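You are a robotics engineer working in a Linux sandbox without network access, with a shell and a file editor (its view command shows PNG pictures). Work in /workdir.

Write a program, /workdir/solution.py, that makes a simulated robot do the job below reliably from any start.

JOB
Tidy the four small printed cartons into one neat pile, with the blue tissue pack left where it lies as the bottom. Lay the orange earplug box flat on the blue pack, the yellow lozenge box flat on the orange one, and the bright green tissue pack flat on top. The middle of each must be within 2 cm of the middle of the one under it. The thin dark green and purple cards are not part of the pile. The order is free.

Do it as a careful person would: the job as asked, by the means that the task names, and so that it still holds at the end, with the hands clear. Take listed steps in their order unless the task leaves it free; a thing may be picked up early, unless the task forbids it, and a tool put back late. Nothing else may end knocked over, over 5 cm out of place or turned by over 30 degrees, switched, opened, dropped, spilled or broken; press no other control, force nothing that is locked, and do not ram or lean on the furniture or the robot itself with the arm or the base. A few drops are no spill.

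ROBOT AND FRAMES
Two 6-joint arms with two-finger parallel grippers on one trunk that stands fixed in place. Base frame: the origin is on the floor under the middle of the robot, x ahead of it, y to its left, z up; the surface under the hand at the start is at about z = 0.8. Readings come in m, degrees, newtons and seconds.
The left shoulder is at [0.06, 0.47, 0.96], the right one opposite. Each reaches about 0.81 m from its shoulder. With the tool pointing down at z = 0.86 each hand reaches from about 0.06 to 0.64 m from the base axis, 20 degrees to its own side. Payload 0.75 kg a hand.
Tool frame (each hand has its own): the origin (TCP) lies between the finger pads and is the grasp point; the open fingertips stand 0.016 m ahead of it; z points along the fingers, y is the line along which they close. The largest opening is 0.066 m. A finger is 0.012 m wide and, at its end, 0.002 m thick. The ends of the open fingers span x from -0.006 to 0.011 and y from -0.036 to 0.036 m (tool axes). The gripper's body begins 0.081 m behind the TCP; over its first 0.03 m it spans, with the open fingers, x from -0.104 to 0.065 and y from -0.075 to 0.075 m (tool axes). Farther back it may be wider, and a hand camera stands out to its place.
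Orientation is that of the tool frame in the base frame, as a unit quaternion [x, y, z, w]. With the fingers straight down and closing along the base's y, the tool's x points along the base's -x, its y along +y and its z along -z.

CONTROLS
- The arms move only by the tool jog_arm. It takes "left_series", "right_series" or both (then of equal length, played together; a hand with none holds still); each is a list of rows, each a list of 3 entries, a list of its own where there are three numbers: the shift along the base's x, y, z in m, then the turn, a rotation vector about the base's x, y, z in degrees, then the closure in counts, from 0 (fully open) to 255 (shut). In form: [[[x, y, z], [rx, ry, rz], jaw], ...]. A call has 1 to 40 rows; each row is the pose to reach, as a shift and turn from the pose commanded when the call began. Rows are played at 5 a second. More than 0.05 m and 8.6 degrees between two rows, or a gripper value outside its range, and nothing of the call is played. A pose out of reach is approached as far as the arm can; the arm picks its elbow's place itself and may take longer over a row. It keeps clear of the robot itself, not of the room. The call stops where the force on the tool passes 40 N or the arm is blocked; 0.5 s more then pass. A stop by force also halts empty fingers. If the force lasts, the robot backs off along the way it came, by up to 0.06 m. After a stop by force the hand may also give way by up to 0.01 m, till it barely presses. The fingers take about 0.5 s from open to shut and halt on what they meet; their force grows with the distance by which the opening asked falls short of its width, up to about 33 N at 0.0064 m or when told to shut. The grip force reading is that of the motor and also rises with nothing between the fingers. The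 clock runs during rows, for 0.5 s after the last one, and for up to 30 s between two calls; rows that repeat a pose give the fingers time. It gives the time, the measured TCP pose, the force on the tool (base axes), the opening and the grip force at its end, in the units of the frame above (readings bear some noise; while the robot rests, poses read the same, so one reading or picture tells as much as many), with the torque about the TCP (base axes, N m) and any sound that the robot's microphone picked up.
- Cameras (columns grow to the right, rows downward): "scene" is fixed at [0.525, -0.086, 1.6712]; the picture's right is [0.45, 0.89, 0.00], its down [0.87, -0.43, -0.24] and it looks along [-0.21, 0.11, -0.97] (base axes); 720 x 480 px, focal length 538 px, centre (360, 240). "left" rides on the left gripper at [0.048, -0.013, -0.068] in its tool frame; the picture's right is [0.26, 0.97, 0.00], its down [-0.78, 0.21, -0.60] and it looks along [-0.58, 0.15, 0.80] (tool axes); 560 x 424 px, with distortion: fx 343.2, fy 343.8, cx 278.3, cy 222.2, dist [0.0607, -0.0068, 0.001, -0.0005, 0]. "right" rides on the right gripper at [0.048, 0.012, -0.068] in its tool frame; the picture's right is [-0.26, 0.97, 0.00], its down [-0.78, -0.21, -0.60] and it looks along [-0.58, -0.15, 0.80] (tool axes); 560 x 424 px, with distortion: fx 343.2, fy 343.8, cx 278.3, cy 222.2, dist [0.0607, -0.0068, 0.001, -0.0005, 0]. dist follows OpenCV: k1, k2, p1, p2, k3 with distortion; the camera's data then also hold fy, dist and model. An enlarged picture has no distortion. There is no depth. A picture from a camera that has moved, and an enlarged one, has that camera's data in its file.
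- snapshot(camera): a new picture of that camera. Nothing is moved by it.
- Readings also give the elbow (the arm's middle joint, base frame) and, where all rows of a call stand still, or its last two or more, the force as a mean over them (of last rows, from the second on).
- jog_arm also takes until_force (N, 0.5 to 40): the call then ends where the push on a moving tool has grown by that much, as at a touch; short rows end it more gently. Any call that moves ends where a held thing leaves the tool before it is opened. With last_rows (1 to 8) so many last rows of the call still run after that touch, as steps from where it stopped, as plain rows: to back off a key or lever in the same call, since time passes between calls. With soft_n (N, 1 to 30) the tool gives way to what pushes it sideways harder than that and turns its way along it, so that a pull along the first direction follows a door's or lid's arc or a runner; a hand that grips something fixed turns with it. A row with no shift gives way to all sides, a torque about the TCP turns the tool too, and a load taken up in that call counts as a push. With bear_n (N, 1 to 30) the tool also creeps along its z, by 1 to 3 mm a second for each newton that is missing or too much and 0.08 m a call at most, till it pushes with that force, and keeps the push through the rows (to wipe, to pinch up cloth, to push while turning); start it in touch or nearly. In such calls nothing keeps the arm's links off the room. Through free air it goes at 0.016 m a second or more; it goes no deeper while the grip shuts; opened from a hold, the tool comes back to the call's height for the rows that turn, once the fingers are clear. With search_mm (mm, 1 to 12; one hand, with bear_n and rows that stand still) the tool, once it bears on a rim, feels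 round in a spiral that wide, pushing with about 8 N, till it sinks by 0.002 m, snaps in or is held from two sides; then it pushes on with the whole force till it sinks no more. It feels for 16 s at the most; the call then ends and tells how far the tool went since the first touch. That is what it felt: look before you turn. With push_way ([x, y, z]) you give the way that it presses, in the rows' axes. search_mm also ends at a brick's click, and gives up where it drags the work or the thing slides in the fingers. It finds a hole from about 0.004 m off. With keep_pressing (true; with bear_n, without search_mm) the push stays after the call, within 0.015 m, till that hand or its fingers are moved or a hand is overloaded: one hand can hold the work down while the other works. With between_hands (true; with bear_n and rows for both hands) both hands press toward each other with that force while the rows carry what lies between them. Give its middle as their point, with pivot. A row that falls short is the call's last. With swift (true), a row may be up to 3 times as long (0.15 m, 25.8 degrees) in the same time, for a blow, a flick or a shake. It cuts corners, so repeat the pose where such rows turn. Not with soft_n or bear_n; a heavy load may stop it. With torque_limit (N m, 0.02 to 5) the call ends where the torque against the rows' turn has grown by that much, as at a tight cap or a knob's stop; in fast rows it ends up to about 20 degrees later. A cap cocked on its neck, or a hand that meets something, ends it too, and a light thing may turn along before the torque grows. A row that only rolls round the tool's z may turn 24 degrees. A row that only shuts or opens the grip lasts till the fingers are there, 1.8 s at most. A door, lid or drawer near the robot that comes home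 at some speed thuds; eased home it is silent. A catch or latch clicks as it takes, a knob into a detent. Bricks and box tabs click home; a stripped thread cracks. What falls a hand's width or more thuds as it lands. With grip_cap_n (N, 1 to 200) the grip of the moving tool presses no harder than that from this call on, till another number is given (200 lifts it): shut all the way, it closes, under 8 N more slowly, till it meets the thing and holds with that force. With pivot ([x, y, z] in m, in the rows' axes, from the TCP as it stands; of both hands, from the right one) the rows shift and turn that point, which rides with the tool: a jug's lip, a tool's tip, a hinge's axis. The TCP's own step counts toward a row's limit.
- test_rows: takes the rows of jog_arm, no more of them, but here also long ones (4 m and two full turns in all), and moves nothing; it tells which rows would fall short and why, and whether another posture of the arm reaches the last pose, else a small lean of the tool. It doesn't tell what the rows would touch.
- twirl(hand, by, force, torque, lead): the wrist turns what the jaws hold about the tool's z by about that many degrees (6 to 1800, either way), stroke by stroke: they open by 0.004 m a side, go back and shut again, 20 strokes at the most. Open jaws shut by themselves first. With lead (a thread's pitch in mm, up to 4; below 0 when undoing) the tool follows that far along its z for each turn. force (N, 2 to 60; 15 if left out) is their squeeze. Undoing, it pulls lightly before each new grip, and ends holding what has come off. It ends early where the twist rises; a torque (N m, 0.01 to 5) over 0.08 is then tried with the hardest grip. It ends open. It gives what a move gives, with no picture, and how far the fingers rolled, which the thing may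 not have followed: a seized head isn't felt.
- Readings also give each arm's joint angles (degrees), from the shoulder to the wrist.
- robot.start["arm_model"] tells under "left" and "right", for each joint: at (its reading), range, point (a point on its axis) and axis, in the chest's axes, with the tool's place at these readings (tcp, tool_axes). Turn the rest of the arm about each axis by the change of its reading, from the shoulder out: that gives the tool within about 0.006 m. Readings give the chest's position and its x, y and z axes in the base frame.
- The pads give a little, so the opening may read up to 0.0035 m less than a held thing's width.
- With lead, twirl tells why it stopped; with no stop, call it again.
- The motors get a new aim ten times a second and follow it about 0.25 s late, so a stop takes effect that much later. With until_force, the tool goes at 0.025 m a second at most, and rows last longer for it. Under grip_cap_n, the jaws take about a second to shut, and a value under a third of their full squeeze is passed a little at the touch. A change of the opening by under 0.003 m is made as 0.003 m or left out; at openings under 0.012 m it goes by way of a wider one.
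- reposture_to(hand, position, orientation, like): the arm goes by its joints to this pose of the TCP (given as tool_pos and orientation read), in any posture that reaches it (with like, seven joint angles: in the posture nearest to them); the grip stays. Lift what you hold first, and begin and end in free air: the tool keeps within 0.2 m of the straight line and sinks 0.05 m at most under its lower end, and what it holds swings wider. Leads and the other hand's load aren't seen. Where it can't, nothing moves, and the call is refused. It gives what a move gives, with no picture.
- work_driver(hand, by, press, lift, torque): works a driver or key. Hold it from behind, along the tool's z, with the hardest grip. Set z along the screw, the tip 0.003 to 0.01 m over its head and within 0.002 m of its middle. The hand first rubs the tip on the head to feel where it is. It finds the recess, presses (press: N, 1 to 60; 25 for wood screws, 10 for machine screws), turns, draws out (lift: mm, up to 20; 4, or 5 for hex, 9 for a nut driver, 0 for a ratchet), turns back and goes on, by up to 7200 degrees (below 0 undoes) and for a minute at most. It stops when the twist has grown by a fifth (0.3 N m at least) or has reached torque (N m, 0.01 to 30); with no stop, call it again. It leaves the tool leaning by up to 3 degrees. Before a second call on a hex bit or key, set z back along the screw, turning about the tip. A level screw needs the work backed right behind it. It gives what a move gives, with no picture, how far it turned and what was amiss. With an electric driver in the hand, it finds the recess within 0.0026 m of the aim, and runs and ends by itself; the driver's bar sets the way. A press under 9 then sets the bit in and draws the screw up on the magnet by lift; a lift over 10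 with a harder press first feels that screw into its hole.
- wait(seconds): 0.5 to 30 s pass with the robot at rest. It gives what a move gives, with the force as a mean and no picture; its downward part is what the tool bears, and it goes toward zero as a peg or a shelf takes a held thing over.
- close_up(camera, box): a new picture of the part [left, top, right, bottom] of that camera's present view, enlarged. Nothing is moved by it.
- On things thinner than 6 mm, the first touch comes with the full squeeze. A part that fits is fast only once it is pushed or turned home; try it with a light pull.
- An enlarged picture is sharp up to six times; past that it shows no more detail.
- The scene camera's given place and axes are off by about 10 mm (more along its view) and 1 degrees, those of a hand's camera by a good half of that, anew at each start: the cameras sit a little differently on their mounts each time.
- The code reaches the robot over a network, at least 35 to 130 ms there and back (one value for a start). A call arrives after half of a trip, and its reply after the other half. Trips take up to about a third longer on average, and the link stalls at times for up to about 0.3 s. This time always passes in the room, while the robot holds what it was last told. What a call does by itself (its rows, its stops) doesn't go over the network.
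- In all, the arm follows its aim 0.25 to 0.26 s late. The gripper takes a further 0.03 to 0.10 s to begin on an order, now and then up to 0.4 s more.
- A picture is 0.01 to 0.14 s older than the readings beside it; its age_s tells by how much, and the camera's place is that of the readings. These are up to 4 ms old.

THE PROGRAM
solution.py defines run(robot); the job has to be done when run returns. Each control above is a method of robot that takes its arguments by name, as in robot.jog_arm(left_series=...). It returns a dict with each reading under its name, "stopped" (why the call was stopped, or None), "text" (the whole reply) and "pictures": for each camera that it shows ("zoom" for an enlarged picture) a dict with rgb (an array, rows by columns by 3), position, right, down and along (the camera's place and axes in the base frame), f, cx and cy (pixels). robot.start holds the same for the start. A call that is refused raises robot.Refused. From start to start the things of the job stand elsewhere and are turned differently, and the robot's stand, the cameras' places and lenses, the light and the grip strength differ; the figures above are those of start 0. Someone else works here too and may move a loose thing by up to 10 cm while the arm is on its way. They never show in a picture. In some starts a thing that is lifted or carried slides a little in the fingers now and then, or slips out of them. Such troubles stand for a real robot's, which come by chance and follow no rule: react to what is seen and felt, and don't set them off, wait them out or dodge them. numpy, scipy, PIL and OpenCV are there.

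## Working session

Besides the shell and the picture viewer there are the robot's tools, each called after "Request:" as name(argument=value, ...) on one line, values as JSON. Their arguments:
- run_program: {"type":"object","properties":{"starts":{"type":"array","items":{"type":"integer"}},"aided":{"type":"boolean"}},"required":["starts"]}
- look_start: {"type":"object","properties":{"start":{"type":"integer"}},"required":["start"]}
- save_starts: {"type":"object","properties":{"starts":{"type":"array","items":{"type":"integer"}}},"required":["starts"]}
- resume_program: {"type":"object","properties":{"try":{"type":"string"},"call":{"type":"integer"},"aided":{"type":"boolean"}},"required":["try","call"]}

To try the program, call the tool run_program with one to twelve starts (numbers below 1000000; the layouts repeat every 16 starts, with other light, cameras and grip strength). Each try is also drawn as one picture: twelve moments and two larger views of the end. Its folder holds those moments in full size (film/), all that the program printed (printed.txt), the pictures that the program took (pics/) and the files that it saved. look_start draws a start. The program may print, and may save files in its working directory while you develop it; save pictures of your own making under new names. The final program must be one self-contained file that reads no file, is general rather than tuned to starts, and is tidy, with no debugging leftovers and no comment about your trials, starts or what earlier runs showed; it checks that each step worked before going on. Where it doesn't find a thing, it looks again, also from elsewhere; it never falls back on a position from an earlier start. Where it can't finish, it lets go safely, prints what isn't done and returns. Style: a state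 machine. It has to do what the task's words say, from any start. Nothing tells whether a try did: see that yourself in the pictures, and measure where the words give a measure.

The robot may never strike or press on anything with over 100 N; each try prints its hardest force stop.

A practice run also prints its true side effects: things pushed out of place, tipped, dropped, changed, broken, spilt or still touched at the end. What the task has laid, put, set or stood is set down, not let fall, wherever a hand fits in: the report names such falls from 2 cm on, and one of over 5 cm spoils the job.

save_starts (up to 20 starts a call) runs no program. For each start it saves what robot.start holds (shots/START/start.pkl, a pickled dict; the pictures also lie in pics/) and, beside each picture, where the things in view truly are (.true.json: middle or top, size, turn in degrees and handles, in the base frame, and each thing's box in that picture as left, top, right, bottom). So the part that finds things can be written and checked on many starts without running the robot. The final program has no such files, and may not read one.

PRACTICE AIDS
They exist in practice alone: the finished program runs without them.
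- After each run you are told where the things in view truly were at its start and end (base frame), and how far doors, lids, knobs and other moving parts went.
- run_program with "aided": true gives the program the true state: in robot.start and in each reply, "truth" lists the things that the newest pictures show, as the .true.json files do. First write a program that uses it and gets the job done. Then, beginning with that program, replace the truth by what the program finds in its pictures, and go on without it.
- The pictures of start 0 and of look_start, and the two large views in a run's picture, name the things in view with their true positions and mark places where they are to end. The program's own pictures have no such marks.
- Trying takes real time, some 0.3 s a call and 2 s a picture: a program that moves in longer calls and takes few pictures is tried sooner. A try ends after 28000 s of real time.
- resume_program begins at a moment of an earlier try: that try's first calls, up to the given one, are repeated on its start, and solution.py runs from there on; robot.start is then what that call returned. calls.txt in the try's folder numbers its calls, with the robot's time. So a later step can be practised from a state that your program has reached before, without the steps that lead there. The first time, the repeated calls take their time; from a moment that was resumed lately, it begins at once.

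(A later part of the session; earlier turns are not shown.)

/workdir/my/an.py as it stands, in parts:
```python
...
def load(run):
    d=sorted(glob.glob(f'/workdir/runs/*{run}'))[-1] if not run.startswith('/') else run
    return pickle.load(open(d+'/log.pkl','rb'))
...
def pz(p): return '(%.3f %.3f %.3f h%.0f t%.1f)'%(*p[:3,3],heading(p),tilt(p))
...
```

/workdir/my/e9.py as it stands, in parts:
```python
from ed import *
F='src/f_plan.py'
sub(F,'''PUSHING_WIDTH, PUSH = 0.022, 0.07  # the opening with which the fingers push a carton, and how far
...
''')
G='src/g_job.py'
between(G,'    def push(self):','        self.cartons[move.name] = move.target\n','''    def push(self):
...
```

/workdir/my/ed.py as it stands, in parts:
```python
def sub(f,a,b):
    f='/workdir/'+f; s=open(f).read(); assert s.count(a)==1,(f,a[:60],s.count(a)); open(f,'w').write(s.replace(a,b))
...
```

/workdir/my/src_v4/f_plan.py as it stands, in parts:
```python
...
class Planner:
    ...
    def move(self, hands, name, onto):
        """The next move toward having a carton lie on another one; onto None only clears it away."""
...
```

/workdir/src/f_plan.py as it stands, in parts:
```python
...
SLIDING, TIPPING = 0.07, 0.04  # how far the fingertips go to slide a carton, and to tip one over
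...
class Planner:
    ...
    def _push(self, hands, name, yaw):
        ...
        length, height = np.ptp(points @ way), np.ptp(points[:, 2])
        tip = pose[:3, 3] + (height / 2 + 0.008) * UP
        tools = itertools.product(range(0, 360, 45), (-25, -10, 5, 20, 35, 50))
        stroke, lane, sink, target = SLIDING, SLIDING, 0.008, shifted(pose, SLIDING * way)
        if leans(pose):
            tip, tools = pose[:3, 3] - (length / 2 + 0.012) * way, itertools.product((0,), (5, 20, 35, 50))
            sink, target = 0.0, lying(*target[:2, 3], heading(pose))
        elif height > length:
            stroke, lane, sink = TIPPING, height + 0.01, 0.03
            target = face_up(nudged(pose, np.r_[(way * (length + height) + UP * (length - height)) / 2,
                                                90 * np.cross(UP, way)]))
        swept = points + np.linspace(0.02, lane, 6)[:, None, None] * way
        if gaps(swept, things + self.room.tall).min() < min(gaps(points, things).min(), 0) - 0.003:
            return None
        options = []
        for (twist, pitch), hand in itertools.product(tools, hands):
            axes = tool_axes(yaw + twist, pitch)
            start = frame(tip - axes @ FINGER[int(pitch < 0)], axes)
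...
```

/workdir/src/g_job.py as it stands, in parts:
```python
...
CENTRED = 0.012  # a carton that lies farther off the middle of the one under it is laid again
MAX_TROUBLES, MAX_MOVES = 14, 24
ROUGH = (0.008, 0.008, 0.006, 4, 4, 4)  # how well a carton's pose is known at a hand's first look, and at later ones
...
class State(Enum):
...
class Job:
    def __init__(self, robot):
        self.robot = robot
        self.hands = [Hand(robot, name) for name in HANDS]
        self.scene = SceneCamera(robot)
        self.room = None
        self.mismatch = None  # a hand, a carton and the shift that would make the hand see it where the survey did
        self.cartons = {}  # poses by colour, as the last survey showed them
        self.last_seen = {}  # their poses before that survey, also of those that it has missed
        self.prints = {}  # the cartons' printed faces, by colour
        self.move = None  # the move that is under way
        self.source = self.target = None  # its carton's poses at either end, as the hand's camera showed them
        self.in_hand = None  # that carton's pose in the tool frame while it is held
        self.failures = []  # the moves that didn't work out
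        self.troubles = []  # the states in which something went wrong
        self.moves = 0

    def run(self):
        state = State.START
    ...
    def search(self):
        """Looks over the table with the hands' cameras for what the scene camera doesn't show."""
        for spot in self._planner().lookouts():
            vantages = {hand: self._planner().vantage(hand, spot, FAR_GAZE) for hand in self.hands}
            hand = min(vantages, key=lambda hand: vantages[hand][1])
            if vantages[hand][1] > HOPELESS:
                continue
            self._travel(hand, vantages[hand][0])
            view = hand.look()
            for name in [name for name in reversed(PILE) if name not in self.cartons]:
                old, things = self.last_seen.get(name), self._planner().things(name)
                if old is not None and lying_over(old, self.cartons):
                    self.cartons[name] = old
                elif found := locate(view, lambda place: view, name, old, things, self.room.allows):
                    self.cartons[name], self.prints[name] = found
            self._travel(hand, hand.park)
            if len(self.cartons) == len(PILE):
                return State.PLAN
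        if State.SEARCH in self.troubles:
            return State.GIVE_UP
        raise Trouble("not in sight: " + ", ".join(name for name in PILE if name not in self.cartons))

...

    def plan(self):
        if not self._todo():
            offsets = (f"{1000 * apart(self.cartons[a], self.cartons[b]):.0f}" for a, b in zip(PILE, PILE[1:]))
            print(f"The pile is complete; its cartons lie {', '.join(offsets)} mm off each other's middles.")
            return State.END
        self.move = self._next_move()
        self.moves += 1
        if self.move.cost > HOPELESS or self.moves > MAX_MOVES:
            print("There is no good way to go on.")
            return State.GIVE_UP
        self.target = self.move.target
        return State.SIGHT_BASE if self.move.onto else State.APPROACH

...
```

Request:
run_program(starts=[210,224,1018,217,219,223], aided=true)

```text
start 210: the program ran to its end; ended at 730 s after 515 calls; force stops 0; side effects: none; picture: runs/025_start210/film.png
truly, at the start (base frame, m): earplug box middle [0.346, -0.192, 0.812], turned 90.0 degrees; tissue pack middle [0.48, -0.014, 0.812], turned -1.0 degrees; lozenge box middle [0.34, 0.169, 0.812], turned 90.0 degrees; tissue pack middle [0.371, -0.109, 0.812], turned 90.0 degrees; arcade game left button middle [0.335, -0.369, 0.882], slid to -0.0 (shut 0.0, open 0.003); calculator minus key middle [0.323, 0.279, 0.824], slid to -0.0 (shut 0.0, open 0.002); calculator times key middle [0.355, 0.279, 0.824], slid to -0.0 (shut 0.0, open 0.002); calculator plus key middle [0.291, 0.279, 0.824], slid to -0.0 (shut 0.0, open 0.002); calculator divide key middle [0.387, 0.279, 0.824], slid to -0.0 (shut 0.0, open 0.002); arcade game right button middle [0.335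, -0.414, 0.882], slid to -0.0 (shut 0.0, open 0.003); calculator three key middle [0.323, 0.313, 0.824], slid to -0.0 (shut 0.0, open 0.002); calculator six key middle [0.355, 0.313, 0.824], slid to -0.0 (shut 0.0, open 0.002); arcade game middle [0.425, -0.469, 1.013], turned -90.0 degrees; calculator equals key middle [0.291, 0.313, 0.824], slid to -0.0 (shut 0.0, open 0.002); calculator nine key middle [0.387, 0.313, 0.824], slid to -0.0 (shut 0.0, open 0.002); calculator middle [0.37, 0.33, 0.811], turned -90.0 degrees
truly, at the end (base frame, m): earplug box middle [0.483, -0.013, 0.837], turned -2.0 degrees; tissue pack middle [0.484, -0.015, 0.812], turned -1.0 degrees; lozenge box middle [0.481, -0.012, 0.862], turned 178.0 degrees; tissue pack middle [0.483, -0.013, 0.887], turned 7.0 degrees; calculator plus key middle [0.291, 0.279, 0.824], slid to -0.0 (shut 0.0, open 0.002); calculator equals key middle [0.291, 0.313, 0.824], slid to -0.0 (shut 0.0, open 0.002); calculator zero key middle [0.291, 0.347, 0.824], slid to -0.0 (shut 0.0, open 0.002); calculator clear key middle [0.291, 0.381, 0.824], slid to -0.0 (shut 0.0, open 0.002); arcade game left button middle [0.335, -0.369, 0.882], slid to -0.0 (shut 0.0, open 0.003); calculator minus key middle [0.323, 0.279, 0.824], slid to -0.0 (shut 0.0, open 0.002); calculator three key middle [0.323, 0.313, 0.824], slid to -0.0 (shut 0.0, open 0.002); arcade game right button middle [0.335, -0.414, 0.882], slid to -0.0 (shut 0.0, open 0.003); calculator two key middle [0.323, 0.347, 0.824], slid to -0.0 (shut 0.0, open 0.002); calculator one key middle [0.323, 0.381, 0.824], slid to -0.0 (shut 0.0, open 0.002); calculator times key middle [0.355, 0.279, 0.824], slid to -0.0 (shut 0.0, open 0.002); calculator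 six key middle [0.355, 0.313, 0.824], slid to -0.0 (shut 0.0, open 0.002)
truly, parts that move: arcade game left button slides from 0 (shut) to 3 (open) mm: -0 at the start, -0 to -0 on the way, -0 at the end; calculator minus key slides from 0 (shut) to 2 (open) mm: -0 at the start, -0 to -0 on the way, -0 at the end; calculator times key slides from 0 (shut) to 2 (open) mm: -0 at the start, -0 to -0 on the way, -0 at the end; calculator plus key slides from 0 (shut) to 2 (open) mm: -0 at the start, -0 to -0 on the way, -0 at the end; calculator divide key slides from 0 (shut) to 2 (open) mm: -0 at the start, -0 to -0 on the way, -0 at the end; arcade game right button slides from 0 (shut) to 3 (open) mm: -0 at the start, -0 to -0 on the way, -0 at the end; calculator three key slides from 0 (shut) to 2 (open) mm: -0 at the start, -0 to -0 on the way, -0 at the end; calculator six key slides from 0 (shut) to 2 (open) mm: -0 at the start, -0 to -0 on the way, -0 at the end
sabotage orange [ 0.    -0.034]
SET_DOWN: the orange carton isn't between the fingers
blind orange
sabotage yellow [0.043 0.032]
SET_DOWN: the yellow carton isn't between the fingers
blind yellow
sabotage green [0.    0.035]
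SET_DOWN: the green carton isn't between the fingers
The pile is complete; its cartons lie 1, 2, 2 mm off each other's middles.

start 224: the program ran to its end; ended at 635 s after 452 calls; force stops 0; side effects: none; picture: runs/025_start224/film.png
truly, at the start (base frame, m): earplug box middle [0.58, -0.063, 0.812], turned 90.0 degrees; tissue pack middle [0.47, 0.032, 0.812], turned -69.0 degrees; lozenge box middle [0.423, 0.115, 0.812], turned 90.0 degrees; tissue pack middle [0.393, -0.072, 0.812], turned 90.0 degrees; calculator plus key middle [0.341, 0.279, 0.824], slid to -0.0 (shut 0.0, open 0.002); calculator minus key middle [0.373, 0.279, 0.824], slid to -0.0 (shut 0.0, open 0.002); calculator times key middle [0.405, 0.279, 0.824], slid to -0.0 (shut 0.0, open 0.002); calculator equals key middle [0.341, 0.313, 0.824], slid to -0.0 (shut 0.0, open 0.002); calculator three key middle [0.373, 0.313, 0.824], slid to -0.0 (shut 0.0, open 0.002); calculator divide key middle [0.437, 0.279, 0.824], slid to -0.0 (shut 0.0, open 0.002); arcade game fire button middle [0.385, -0.565, 0.882], slid to -0.0 (shut 0.0, open 0.003); calculator zero key middle [0.341, 0.347, 0.824], slid to -0.0 (shut 0.0, open 0.002); calculator two key middle [0.373, 0.347, 0.824], slid to -0.0 (shut 0.0, open 0.002); calculator middle [0.42, 0.33, 0.811], turned -90.0 degrees; arcade game switch middle [0.32, -0.57, 0.837], turned to -0.0 degrees (shut 0.0, open 50.0); calculator clear key middle [0.341, 0.381, 0.824], slid to -0.0 (shut 0.0, open 0.002)
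truly, at the end (base frame, m): earplug box middle [0.477, 0.033, 0.837], turned 111.0 degrees; tissue pack middle [0.472, 0.032, 0.812], turned -69.0 degrees; lozenge box middle [0.477, 0.03, 0.862], turned 111.0 degrees; tissue pack middle [0.477, 0.032, 0.887], turned -70.0 degrees; calculator plus key middle [0.341, 0.279, 0.824], slid to -0.0 (shut 0.0, open 0.002); calculator equals key middle [0.341, 0.313, 0.824], slid to -0.0 (shut 0.0, open 0.002); calculator zero key middle [0.341, 0.347, 0.824], slid to -0.0 (shut 0.0, open 0.002); calculator clear key middle [0.341, 0.381, 0.824], slid to -0.0 (shut 0.0, open 0.002); calculator minus key middle [0.373, 0.279, 0.824], slid to -0.0 (shut 0.0, open 0.002); calculator three key middle [0.373, 0.313, 0.824], slid to -0.0 (shut 0.0, open 0.002); calculator two key middle [0.373, 0.347, 0.824], slid to -0.0 (shut 0.0, open 0.002); calculator one key middle [0.373, 0.381, 0.824], slid to -0.0 (shut 0.0, open 0.002); arcade game left button middle [0.385, -0.37, 0.882], slid to -0.0 (shut 0.0, open 0.003); calculator times key middle [0.405, 0.279, 0.824], slid to -0.0 (shut 0.0, open 0.002); calculator six key middle [0.405, 0.313, 0.824], slid to -0.0 (shut 0.0, open 0.002); arcade game right button middle [0.385, -0.415, 0.882], slid to -0.0 (shut 0.0, open 0.003)
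truly, parts that move: calculator plus key slides from 0 (shut) to 2 (open) mm: -0 at the start, -0 to -0 on the way, -0 at the end; calculator minus key slides from 0 (shut) to 2 (open) mm: -0 at the start, -0 to -0 on the way, -0 at the end; calculator times key slides from 0 (shut) to 2 (open) mm: -0 at the start, -0 to -0 on the way, -0 at the end; calculator equals key slides from 0 (shut) to 2 (open) mm: -0 at the start, -0 to -0 on the way, -0 at the end; calculator three key slides from 0 (shut) to 2 (open) mm: -0 at the start, -0 to -0 on the way, -0 at the end; calculator divide key slides from 0 (shut) to 2 (open) mm: -0 at the start, -0 to -0 on the way, -0 at the end; arcade game fire button slides from 0 (shut) to 3 (open) mm: -0 at the start, -0 to -0 on the way, -0 at the end; calculator zero key slides from 0 (shut) to 2 (open) mm: -0 at the start, -0 to -0 on the way, -0 at the end
sabotage orange [0.    0.035]
SET_DOWN: the orange carton isn't between the fingers
blind orange
SEARCH: not in sight: blue
sabotage yellow [0.043 0.023]
SET_DOWN: the yellow carton isn't between the fingers
blind yellow
sabotage green [-0.    -0.041]
SET_DOWN: the green carton isn't between the fingers
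The pile is complete; its cartons lie 5, 2, 2 mm off each other's middles.

start 1018: the program ran to its end; ended at 894 s after 500 calls; force stops 0; side effects: none; picture: runs/025_start1018/film.png
truly, at the start (base frame, m): earplug box middle [0.415, -0.107, 0.812], turned 90.0 degrees; tissue pack middle [0.479, 0.009, 0.812], turned -163.0 degrees; lozenge box middle [0.27, 0.112, 0.812], turned 90.0 degrees; tissue pack middle [0.363, -0.175, 0.812], turned 90.0 degrees; arcade game left button middle [0.335, -0.37, 0.882], slid to -0.0 (shut 0.0, open 0.003); arcade game right button middle [0.335, -0.415, 0.882], slid to -0.0 (shut 0.0, open 0.003); arcade game middle [0.425, -0.47, 1.013], turned -90.0 degrees; calculator plus key middle [0.291, 0.279, 0.824], slid to -0.0 (shut 0.0, open 0.002); calculator minus key middle [0.323, 0.279, 0.824], slid to -0.0 (shut 0.0, open 0.002); calculator times key middle [0.355, 0.279, 0.824], slid to -0.0 (shut 0.0, open 0.002); calculator divide key middle [0.387, 0.279, 0.824], slid to -0.0 (shut 0.0, open 0.002); calculator equals key middle [0.291, 0.313, 0.824], slid to -0.0 (shut 0.0, open 0.002); calculator three key middle [0.323, 0.313, 0.824], slid to -0.0 (shut 0.0, open 0.002); calculator six key middle [0.355, 0.313, 0.824], slid to -0.0 (shut 0.0, open 0.002); calculator nine key middle [0.387, 0.313, 0.824], slid to -0.0 (shut 0.0, open 0.002); calculator zero key middle [0.291, 0.347, 0.824], slid to -0.0 (shut 0.0, open 0.002)
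truly, at the end (base frame, m): earplug box middle [0.479, 0.007, 0.837], turned -161.0 degrees; tissue pack middle [0.481, 0.008, 0.812], turned -162.0 degrees; lozenge box middle [0.477, 0.007, 0.862], turned -161.0 degrees; tissue pack middle [0.477, 0.006, 0.887], turned 19.0 degrees; calculator plus key middle [0.291, 0.279, 0.824], slid to -0.0 (shut 0.0, open 0.002); calculator equals key middle [0.291, 0.313, 0.824], slid to -0.0 (shut 0.0, open 0.002); calculator zero key middle [0.291, 0.347, 0.824], slid to -0.0 (shut 0.0, open 0.002); calculator clear key middle [0.291, 0.381, 0.824], slid to -0.0 (shut 0.0, open 0.002); calculator minus key middle [0.323, 0.279, 0.824], slid to -0.0 (shut 0.0, open 0.002); calculator three key middle [0.323, 0.313, 0.824], slid to -0.0 (shut 0.0, open 0.002); calculator two key middle [0.323, 0.347, 0.824], slid to -0.0 (shut 0.0, open 0.002); calculator one key middle [0.323, 0.381, 0.824], slid to -0.0 (shut 0.0, open 0.002); arcade game left button middle [0.335, -0.37, 0.882], slid to -0.0 (shut 0.0, open 0.003); calculator times key middle [0.355, 0.279, 0.824], slid to -0.0 (shut 0.0, open 0.002); calculator six key middle [0.355, 0.313, 0.824], slid to -0.0 (shut 0.0, open 0.002); arcade game right button middle [0.335, -0.415, 0.882], slid to -0.0 (shut 0.0, open 0.003)
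truly, parts that move: arcade game left button slides from 0 (shut) to 3 (open) mm: -0 at the start, -0 to -0 on the way, -0 at the end; arcade game right button slides from 0 (shut) to 3 (open) mm: -0 at the start, -0 to -0 on the way, -0 at the end; calculator plus key slides from 0 (shut) to 2 (open) mm: -0 at the start, -0 to -0 on the way, -0 at the end; calculator minus key slides from 0 (shut) to 2 (open) mm: -0 at the start, -0 to -0 on the way, -0 at the end; calculator times key slides from 0 (shut) to 2 (open) mm: -0 at the start, -0 to -0 on the way, -0 at the end; calculator divide key slides from 0 (shut) to 2 (open) mm: -0 at the start, -0 to -0 on the way, -0 at the end; calculator equals key slides from 0 (shut) to 2 (open) mm: -0 at the start, -0 to -0 on the way, -0 at the end; calculator three key slides from 0 (shut) to 2 (open) mm: -0 at the start, -0 to -0 on the way, -0 at the end
sabotage orange [-0.034  0.027]
SET_DOWN: the orange carton isn't between the fingers
APPROACH: the orange carton isn't seen where it lay
blind orange
SEARCH: not in sight: blue
sabotage yellow [ 0.    -0.037]
SET_DOWN: the yellow carton isn't between the fingers
blind yellow
SEARCH: not in sight: orange
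sabotage green [ 0.034 -0.022]
SET_DOWN: the green carton isn't between the fingers
The pile is complete; its cartons lie 2, 2, 0 mm off each other's middles.

start 217: the program ran to its end; ended at 630 s after 452 calls; force stops 0; side effects: none; picture: runs/025_start217/film.png
truly, at the start (base frame, m): earplug box middle [0.429, -0.111, 0.812], turned 90.0 degrees; tissue pack middle [0.481, 0.059, 0.812], turned 30.0 degrees; lozenge box middle [0.48, 0.205, 0.812], turned 90.0 degrees; tissue pack middle [0.292, 0.007, 0.812], turned 90.0 degrees; calculator minus key middle [0.323, 0.279, 0.824], slid to -0.0 (shut 0.0, open 0.002); calculator plus key middle [0.291, 0.279, 0.824], slid to -0.0 (shut 0.0, open 0.002); calculator times key middle [0.355, 0.279, 0.824], slid to -0.0 (shut 0.0, open 0.002); calculator divide key middle [0.387, 0.279, 0.824], slid to -0.0 (shut 0.0, open 0.002); calculator three key middle [0.323, 0.313, 0.824], slid to -0.0 (shut 0.0, open 0.002); calculator equals key middle [0.291, 0.313, 0.824], slid to -0.0 (shut 0.0, open 0.002); calculator six key middle [0.355, 0.313, 0.824], slid to -0.0 (shut 0.0, open 0.002); calculator nine key middle [0.387, 0.313, 0.824], slid to -0.0 (shut 0.0, open 0.002); calculator two key middle [0.323, 0.347, 0.824], slid to -0.0 (shut 0.0, open 0.002); calculator middle [0.37, 0.33, 0.811], turned -90.0 degrees; calculator zero key middle [0.291, 0.347, 0.824], slid to -0.0 (shut 0.0, open 0.002); calculator five key middle [0.355, 0.347, 0.824], slid to -0.0 (shut 0.0, open 0.002)
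truly, at the end (base frame, m): earplug box middle [0.485, 0.055, 0.837], turned 33.0 degrees; tissue pack middle [0.481, 0.059, 0.812], turned 32.0 degrees; lozenge box middle [0.485, 0.055, 0.862], turned 33.0 degrees; tissue pack middle [0.487, 0.057, 0.887], turned 32.0 degrees; calculator plus key middle [0.291, 0.279, 0.824], slid to -0.0 (shut 0.0, open 0.002); calculator equals key middle [0.291, 0.313, 0.824], slid to -0.0 (shut 0.0, open 0.002); calculator zero key middle [0.291, 0.347, 0.824], slid to -0.0 (shut 0.0, open 0.002); calculator minus key middle [0.323, 0.279, 0.824], slid to -0.0 (shut 0.0, open 0.002); calculator three key middle [0.323, 0.313, 0.824], slid to -0.0 (shut 0.0, open 0.002); calculator two key middle [0.323, 0.347, 0.824], slid to -0.0 (shut 0.0, open 0.002); calculator times key middle [0.355, 0.279, 0.824], slid to -0.0 (shut 0.0, open 0.002); calculator six key middle [0.355, 0.313, 0.824], slid to -0.0 (shut 0.0, open 0.002); calculator five key middle [0.355, 0.347, 0.824], slid to -0.0 (shut 0.0, open 0.002); calculator middle [0.37, 0.33, 0.811], turned -90.0 degrees; calculator divide key middle [0.387, 0.279, 0.824], slid to -0.0 (shut 0.0, open 0.002); calculator nine key middle [0.387, 0.313, 0.824], slid to -0.0 (shut 0.0, open 0.002)
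truly, parts that move: calculator minus key slides from 0 (shut) to 2 (open) mm: -0 at the start, -0 to -0 on the way, -0 at the end; calculator plus key slides from 0 (shut) to 2 (open) mm: -0 at the start, -0 to -0 on the way, -0 at the end; calculator times key slides from 0 (shut) to 2 (open) mm: -0 at the start, -0 to -0 on the way, -0 at the end; calculator divide key slides from 0 (shut) to 2 (open) mm: -0 at the start, -0 to -0 on the way, -0 at the end; calculator three key slides from 0 (shut) to 2 (open) mm: -0 at the start, -0 to -0 on the way, -0 at the end; calculator equals key slides from 0 (shut) to 2 (open) mm: -0 at the start, -0 to -0 on the way, -0 at the end; calculator six key slides from 0 (shut) to 2 (open) mm: -0 at the start, -0 to -0 on the way, -0 at the end; calculator nine key slides from 0 (shut) to 2 (open) mm: -0 at the start, -0 to -0 on the way, -0 at the end
sabotage orange [-0.059 -0.   ]
SET_DOWN: the orange carton isn't between the fingers
blind orange
CARRY: the left arm was stopped: stopped in row 1 (left hand): the held thing left the tool; the commanded pose is now the measured one
sabotage yellow [-0.   -0.03]
SET_DOWN: the yellow carton isn't between the fingers
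blind yellow
sabotage green [-0.059 -0.   ]
SET_DOWN: the green carton isn't between the fingers
The pile is complete; its cartons lie 1, 1, 3 mm off each other's middles.

start 219: the program ran to its end; ended at 599 s after 374 calls; force stops 0; side effects: none; picture: runs/025_start219/film.png
truly, at the start (base frame, m): earplug box middle [0.43, 0.017, 0.812], turned 90.0 degrees; tissue pack middle [0.428, 0.099, 0.812], turned 103.0 degrees; lozenge box middle [0.254, 0.249, 0.812], turned 90.0 degrees; tissue pack middle [0.265, 0.077, 0.812], turned 90.0 degrees; calculator times key middle [0.355, 0.329, 0.824], slid to -0.0 (shut 0.0, open 0.002); calculator divide key middle [0.387, 0.329, 0.824], slid to -0.0 (shut 0.0, open 0.002); calculator minus key middle [0.323, 0.329, 0.824], slid to -0.0 (shut 0.0, open 0.002); calculator plus key middle [0.291, 0.329, 0.824], slid to -0.0 (shut 0.0, open 0.002); calculator six key middle [0.355, 0.363, 0.824], slid to -0.0 (shut 0.0, open 0.002); calculator nine key middle [0.387, 0.363, 0.824], slid to -0.0 (shut 0.0, open 0.002); calculator three key middle [0.323, 0.363, 0.824], slid to -0.0 (shut 0.0, open 0.002); calculator equals key middle [0.291, 0.363, 0.824], slid to -0.0 (shut 0.0, open 0.002); calculator five key middle [0.355, 0.397, 0.824], slid to -0.0 (shut 0.0, open 0.002); calculator middle [0.37, 0.38, 0.811], turned -90.0 degrees; calculator eight key middle [0.387, 0.397, 0.824], slid to -0.0 (shut 0.0, open 0.002); calculator two key middle [0.323, 0.397, 0.824], slid to -0.0 (shut 0.0, open 0.002)
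truly, at the end (base frame, m): earplug box middle [0.428, 0.098, 0.837], turned -77.0 degrees; tissue pack middle [0.428, 0.097, 0.812], turned 103.0 degrees; lozenge box middle [0.425, 0.1, 0.862], turned -77.0 degrees; tissue pack middle [0.265, 0.077, 0.812], turned 90.0 degrees; calculator plus key middle [0.291, 0.329, 0.824], slid to -0.0 (shut 0.0, open 0.002); calculator equals key middle [0.291, 0.363, 0.824], slid to -0.0 (shut 0.0, open 0.002); arcade game left button middle [0.335, -0.32, 0.882], slid to -0.0 (shut 0.0, open 0.003); arcade game right button middle [0.335, -0.365, 0.882], slid to -0.0 (shut 0.0, open 0.003); calculator zero key middle [0.291, 0.397, 0.824], slid to -0.0 (shut 0.0, open 0.002); calculator minus key middle [0.323, 0.329, 0.824], slid to -0.0 (shut 0.0, open 0.002); calculator three key middle [0.323, 0.363, 0.824], slid to -0.0 (shut 0.0, open 0.002); calculator clear key middle [0.291, 0.431, 0.824], slid to -0.0 (shut 0.0, open 0.002); arcade game start button middle [0.335, -0.44, 0.882], slid to -0.0 (shut 0.0, open 0.003); calculator two key middle [0.323, 0.397, 0.824], slid to -0.0 (shut 0.0, open 0.002); arcade game switch middle [0.27, -0.52, 0.837], turned to -0.0 degrees (shut 0.0, open 50.0); calculator times key middle [0.355, 0.329, 0.824], slid to -0.0 (shut 0.0, open 0.002)
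truly, parts that move: calculator times key slides from 0 (shut) to 2 (open) mm: -0 at the start, -0 to -0 on the way, -0 at the end; calculator divide key slides from 0 (shut) to 2 (open) mm: -0 at the start, -0 to -0 on the way, -0 at the end; calculator minus key slides from 0 (shut) to 2 (open) mm: -0 at the start, -0 to -0 on the way, -0 at the end; calculator plus key slides from 0 (shut) to 2 (open) mm: -0 at the start, -0 to -0 on the way, -0 at the end; calculator six key slides from 0 (shut) to 2 (open) mm: -0 at the start, -0 to -0 on the way, -0 at the end; calculator nine key slides from 0 (shut) to 2 (open) mm: -0 at the start, -0 to -0 on the way, -0 at the end; calculator three key slides from 0 (shut) to 2 (open) mm: -0 at the start, -0 to -0 on the way, -0 at the end; calculator equals key slides from 0 (shut) to 2 (open) mm: -0 at the start, -0 to -0 on the way, -0 at the end
sabotage orange [0.036 0.029]
SET_DOWN: the orange carton isn't between the fingers
blind orange
SEARCH: not in sight: blue
GRASP: the yellow carton isn't between the fingers
sabotage yellow [-0.    -0.041]
SET_DOWN: the yellow carton isn't between the fingers
blind yellow
Not done: the orange carton isn't on the pile, the yellow carton isn't on the pile, the green carton isn't on the pile.

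start 223: the program ran to its end; ended at 808 s after 550 calls; force stops 0; side effects: none; picture: runs/025_start223/film.png
truly, at the start (base frame, m): earplug box middle [0.544, -0.233, 0.812], turned 90.0 degrees; tissue pack middle [0.597, -0.067, 0.812], turned -122.0 degrees; lozenge box middle [0.38, 0.149, 0.812], turned 90.0 degrees; tissue pack middle [0.374, -0.156, 0.812], turned 90.0 degrees; arcade game fire button middle [0.335, -0.565, 0.882], slid to -0.0 (shut 0.0, open 0.003); arcade game switch middle [0.269, -0.57, 0.837], turned to -0.0 degrees (shut 0.0, open 50.0); calculator times key middle [0.355, 0.279, 0.824], slid to -0.0 (shut 0.0, open 0.002); calculator minus key middle [0.323, 0.279, 0.824], slid to -0.0 (shut 0.0, open 0.002); calculator divide key middle [0.387, 0.279, 0.824], slid to -0.0 (shut 0.0, open 0.002); calculator plus key middle [0.291, 0.279, 0.824], slid to -0.0 (shut 0.0, open 0.002); arcade game start button middle [0.335, -0.49, 0.882], slid to -0.0 (shut 0.0, open 0.003); calculator six key middle [0.355, 0.313, 0.824], slid to -0.0 (shut 0.0, open 0.002); calculator three key middle [0.323, 0.313, 0.824], slid to -0.0 (shut 0.0, open 0.002); calculator nine key middle [0.387, 0.313, 0.824], slid to -0.0 (shut 0.0, open 0.002); calculator equals key middle [0.291, 0.313, 0.824], slid to -0.0 (shut 0.0, open 0.002); calculator middle [0.37, 0.33, 0.811], turned -90.0 degrees
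truly, at the end (base frame, m): earplug box middle [0.6, -0.069, 0.837], turned 79.0 degrees; tissue pack middle [0.599, -0.069, 0.812], turned -121.0 degrees; lozenge box middle [0.598, -0.07, 0.862], turned -112.0 degrees; tissue pack middle [0.601, -0.068, 0.887], turned -106.0 degrees; calculator plus key middle [0.291, 0.279, 0.824], slid to -0.0 (shut 0.0, open 0.002); calculator equals key middle [0.291, 0.313, 0.824], slid to -0.0 (shut 0.0, open 0.002); calculator zero key middle [0.291, 0.347, 0.824], slid to -0.0 (shut 0.0, open 0.002); calculator clear key middle [0.291, 0.381, 0.824], slid to -0.0 (shut 0.0, open 0.002); calculator minus key middle [0.323, 0.279, 0.824], slid to -0.0 (shut 0.0, open 0.002); calculator three key middle [0.323, 0.313, 0.824], slid to -0.0 (shut 0.0, open 0.002); calculator two key middle [0.323, 0.347, 0.824], slid to -0.0 (shut 0.0, open 0.002); arcade game left button middle [0.335, -0.37, 0.882], slid to -0.0 (shut 0.0, open 0.003); calculator one key middle [0.323, 0.381, 0.824], slid to -0.0 (shut 0.0, open 0.002); calculator times key middle [0.355, 0.279, 0.824], slid to -0.0 (shut 0.0, open 0.002); arcade game right button middle [0.335, -0.415, 0.882], slid to -0.0 (shut 0.0, open 0.003); calculator six key middle [0.355, 0.313, 0.824], slid to -0.0 (shut 0.0, open 0.002)
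truly, parts that move: arcade game fire button slides from 0 (shut) to 3 (open) mm: -0 at the start, -0 to -0 on the way, -0 at the end; arcade game switch turns from 0 (shut) to 50 (open) degrees: -0 at the start, -0 to -0 on the way, -0 at the end; calculator times key slides from 0 (shut) to 2 (open) mm: -0 at the start, -0 to -0 on the way, -0 at the end; calculator minus key slides from 0 (shut) to 2 (open) mm: -0 at the start, -0 to -0 on the way, -0 at the end; calculator divide key slides from 0 (shut) to 2 (open) mm: -0 at the start, -0 to -0 on the way, -0 at the end; calculator plus key slides from 0 (shut) to 2 (open) mm: -0 at the start, -0 to -0 on the way, -0 at the end; arcade game start button slides from 0 (shut) to 3 (open) mm: -0 at the start, -0 to -0 on the way, -0 at the end; calculator six key slides from 0 (shut) to 2 (open) mm: -0 at the start, -0 to -0 on the way, -0 at the end
CARRY: the right arm was stopped: stopped in row 7 (right hand): the held thing left the tool; the commanded pose is now the measured one
APPROACH: the orange carton isn't seen where it lay
sabotage orange [0.034 0.033]
SET_DOWN: the orange carton isn't between the fingers
blind orange
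sabotage yellow [-0.039  0.022]
SET_DOWN: the yellow carton isn't between the fingers
blind yellow
SEARCH: not in sight: blue, orange, yellow
sabotage green [-0.04  -0.024]
SET_DOWN: the green carton isn't between the fingers
The pile is complete; its cartons lie 2, 2, 5 mm off each other's middles.
```

```bash
cd /workdir/my && python - <<'EOF'
from ed import *
sub('src/g_job.py','MAX_TROUBLES, MAX_MOVES = 14, 24','MAX_TROUBLES, MAX_MOVES, MAX_SEARCHES = 14, 24, 3')
sub('src/g_job.py','''        self.moves = 0
''','''        self.moves = 0
        self.searches = 0  # how often the table has been searched since all cartons were last in sight
''')
sub('src/g_job.py','''        if State.SEARCH in self.troubles:
''','''        self.searches += 1
        if self.searches == MAX_SEARCHES:
''')
sub('src/g_job.py','''    def plan(self):
''','''    def plan(self):
        """Ends the job if the survey has shown the pile complete, and else chooses the next move."""
        self.searches = 0
''')
EOF
cat > q8.py <<'EOF'
from an import *
for run in sys.argv[1:]:
    L=load(run)
    for i,e in enumerate(L):
        if e['kind']=='state' and e['state']=='push':
            m=e['move']; s=[x for x in L[i:] if x['kind']=='survey'][0]
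            print(run,e['n'],m['name'],pz(m['source']),'->',pz(m['target']),'got',m['name'] in s['cartons'] and pz(s['cartons'][m['name']]))
EOF
python q8.py 025_start210 025_start224 025_start1018 025_start217 025_start219 025_start223 024_start1013; python an.py 025_start219 0 400 survey,state | cut -c1-170 | tail -n +6
```

```text
025_start210 88 orange (0.428 -0.021 0.826 h91 t90.0) -> (0.389 -0.022 0.813 h91 t0.0) got (0.410 -0.023 0.813 h97 t0.0)
025_start210 286 yellow (0.428 0.014 0.826 h76 t90.0) -> (0.391 0.023 0.813 h76 t0.0) got (0.413 0.019 0.813 h67 t0.0)
025_start1018 217 yellow (0.508 0.034 0.826 h113 t90.0) -> (0.544 0.049 0.813 h113 t0.0) got (0.512 0.032 0.826 h113 t89.9)
025_start1018 241 yellow (0.512 0.032 0.826 h113 t89.9) -> (0.548 0.048 0.813 h113 t0.1) got (0.549 0.046 0.826 h112 t90.0)
025_start1018 265 yellow (0.549 0.046 0.826 h112 t90.0) -> (0.524 0.111 0.826 h112 t90.0) got (0.528 0.109 0.826 h112 t90.0)
025_start1018 286 yellow (0.528 0.109 0.826 h112 t90.0) -> (0.563 0.123 0.813 h112 t0.0) got (0.563 0.122 0.826 h111 t90.0)
025_start1018 312 yellow (0.563 0.122 0.826 h111 t90.0) -> (0.527 0.108 0.813 h111 t0.0) got (0.548 0.115 0.813 h108 t0.0)
025_start217 297 yellow (0.528 0.078 0.826 h124 t90.0) -> (0.560 0.099 0.813 h124 t0.0) got (0.538 0.084 0.813 h127 t0.0)
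025_start217 321 yellow (0.538 0.084 0.813 h127 t0.0) -> (0.495 0.140 0.813 h127 t0.0) got (0.495 0.134 0.813 h127 t0.0)
025_start219 272 yellow (0.464 0.037 0.826 h12 t90.0) -> (0.472 -0.000 0.813 h12 t0.0) got (0.481 0.000 0.826 h12 t89.9)
025_start219 296 yellow (0.481 0.000 0.826 h12 t89.9) -> (0.489 -0.037 0.813 h12 t0.1) got (0.484 -0.016 0.813 h15 t0.0)
024_start1013 54 orange (0.536 -0.237 0.813 h0 t0.0) -> (0.536 -0.167 0.813 h0 t0.0) got (0.540 -0.172 0.813 h-180 t0.0)
 36 plan    corr [ 0.015 -0.031  0.016 -0.01 ] ('orange', 'blue', 'left', 'p15', 'c0.0')
 72 survey  o(0.465 0.141 0.825 h13 t34.4) b(0.446 0.088 0.813 h12 t0.0) y(0.272 0.242 0.813 h-1 t0.0) g(0.281 0.069 0.813 h-1 t0.0)
 72 plan    corr [ 0.015 -0.031  0.016 -0.01 ] ('orange', None, 'left', 'p-5', 'c1.0')
118 survey  o(0.398 0.190 0.813 h172 t0.0) b(0.447 0.086 0.813 h11 t0.0) y(0.272 0.242 0.813 h179 t0.0) g(0.281 0.069 0.813 h-1 t0.0)
118 plan    corr [ 0.015 -0.031  0.016 -0.01 ] ('orange', 'blue', 'left', 'p-5', 'c0.2')
165 survey  y(0.272 0.242 0.813 h-1 t0.0) g(0.281 0.069 0.813 h-1 t0.0)
198 survey  o(0.445 0.088 0.838 h12 t0.0) y(0.272 0.242 0.813 h-1 t0.0) g(0.281 0.069 0.813 h-1 t0.0)
198 survey  o(0.445 0.088 0.838 h12 t0.0) y(0.272 0.242 0.813 h-1 t0.0) g(0.281 0.069 0.813 h-1 t0.0)
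203 plan    corr [ 0.015 -0.031  0.016 -0.01 ] ('yellow', 'orange', 'left', 'p10', 'c0.0')
226 survey  y(0.272 0.242 0.813 h-1 t0.0) o(0.445 0.088 0.838 h12 t0.0) b(0.447 0.086 0.813 h11 t0.0) g(0.281 0.069 0.813 h-1 t0.0)
226 plan    corr [ 0.015 -0.031  0.016 -0.01 ] ('yellow', 'orange', 'left', 'p30', 'c0.3')
261 survey  y(0.464 0.037 0.826 h12 t90.0) o(0.444 0.088 0.838 h13 t0.0) b(0.447 0.086 0.813 h11 t0.0) g(0.281 0.069 0.813 h-1 t0.0)
261 plan    corr [ 0.015 -0.031  0.016 -0.01 ] ('yellow', None, 'left', 'p42', 'c0.1')
282 survey  y(0.481 0.000 0.826 h12 t89.9) o(0.444 0.088 0.838 h13 t0.0) b(0.447 0.086 0.813 h11 t0.0) g(0.281 0.069 0.813 h-1 t0.0)
282 plan    corr [ 0.015 -0.031  0.016 -0.01 ] ('yellow', None, 'right', 'p-42', 'c0.2')
306 survey  y(0.484 -0.016 0.813 h15 t0.0) o(0.444 0.088 0.838 h13 t0.0) b(0.447 0.086 0.813 h11 t0.0) g(0.281 0.069 0.813 h-1 t0.0)
306 plan    corr [ 0.015 -0.031  0.016 -0.01 ] ('yellow', 'orange', 'left', 'p45', 'c0.8')
348 survey  g(0.281 0.069 0.813 h-1 t0.0)
```

```bash
cd /workdir/my && python - <<'EOF'
from ed import *
sub('src/f_plan.py','''            stroke, lane, sink = TIPPING, height + 0.01, 0.03
''','''            tip, stroke, lane, sink = tip + length / 4 * way, TIPPING, height + 0.01, 0.03
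''')
EOF
./build.sh dev sab2.py
```

```text
1681 solution.py
```

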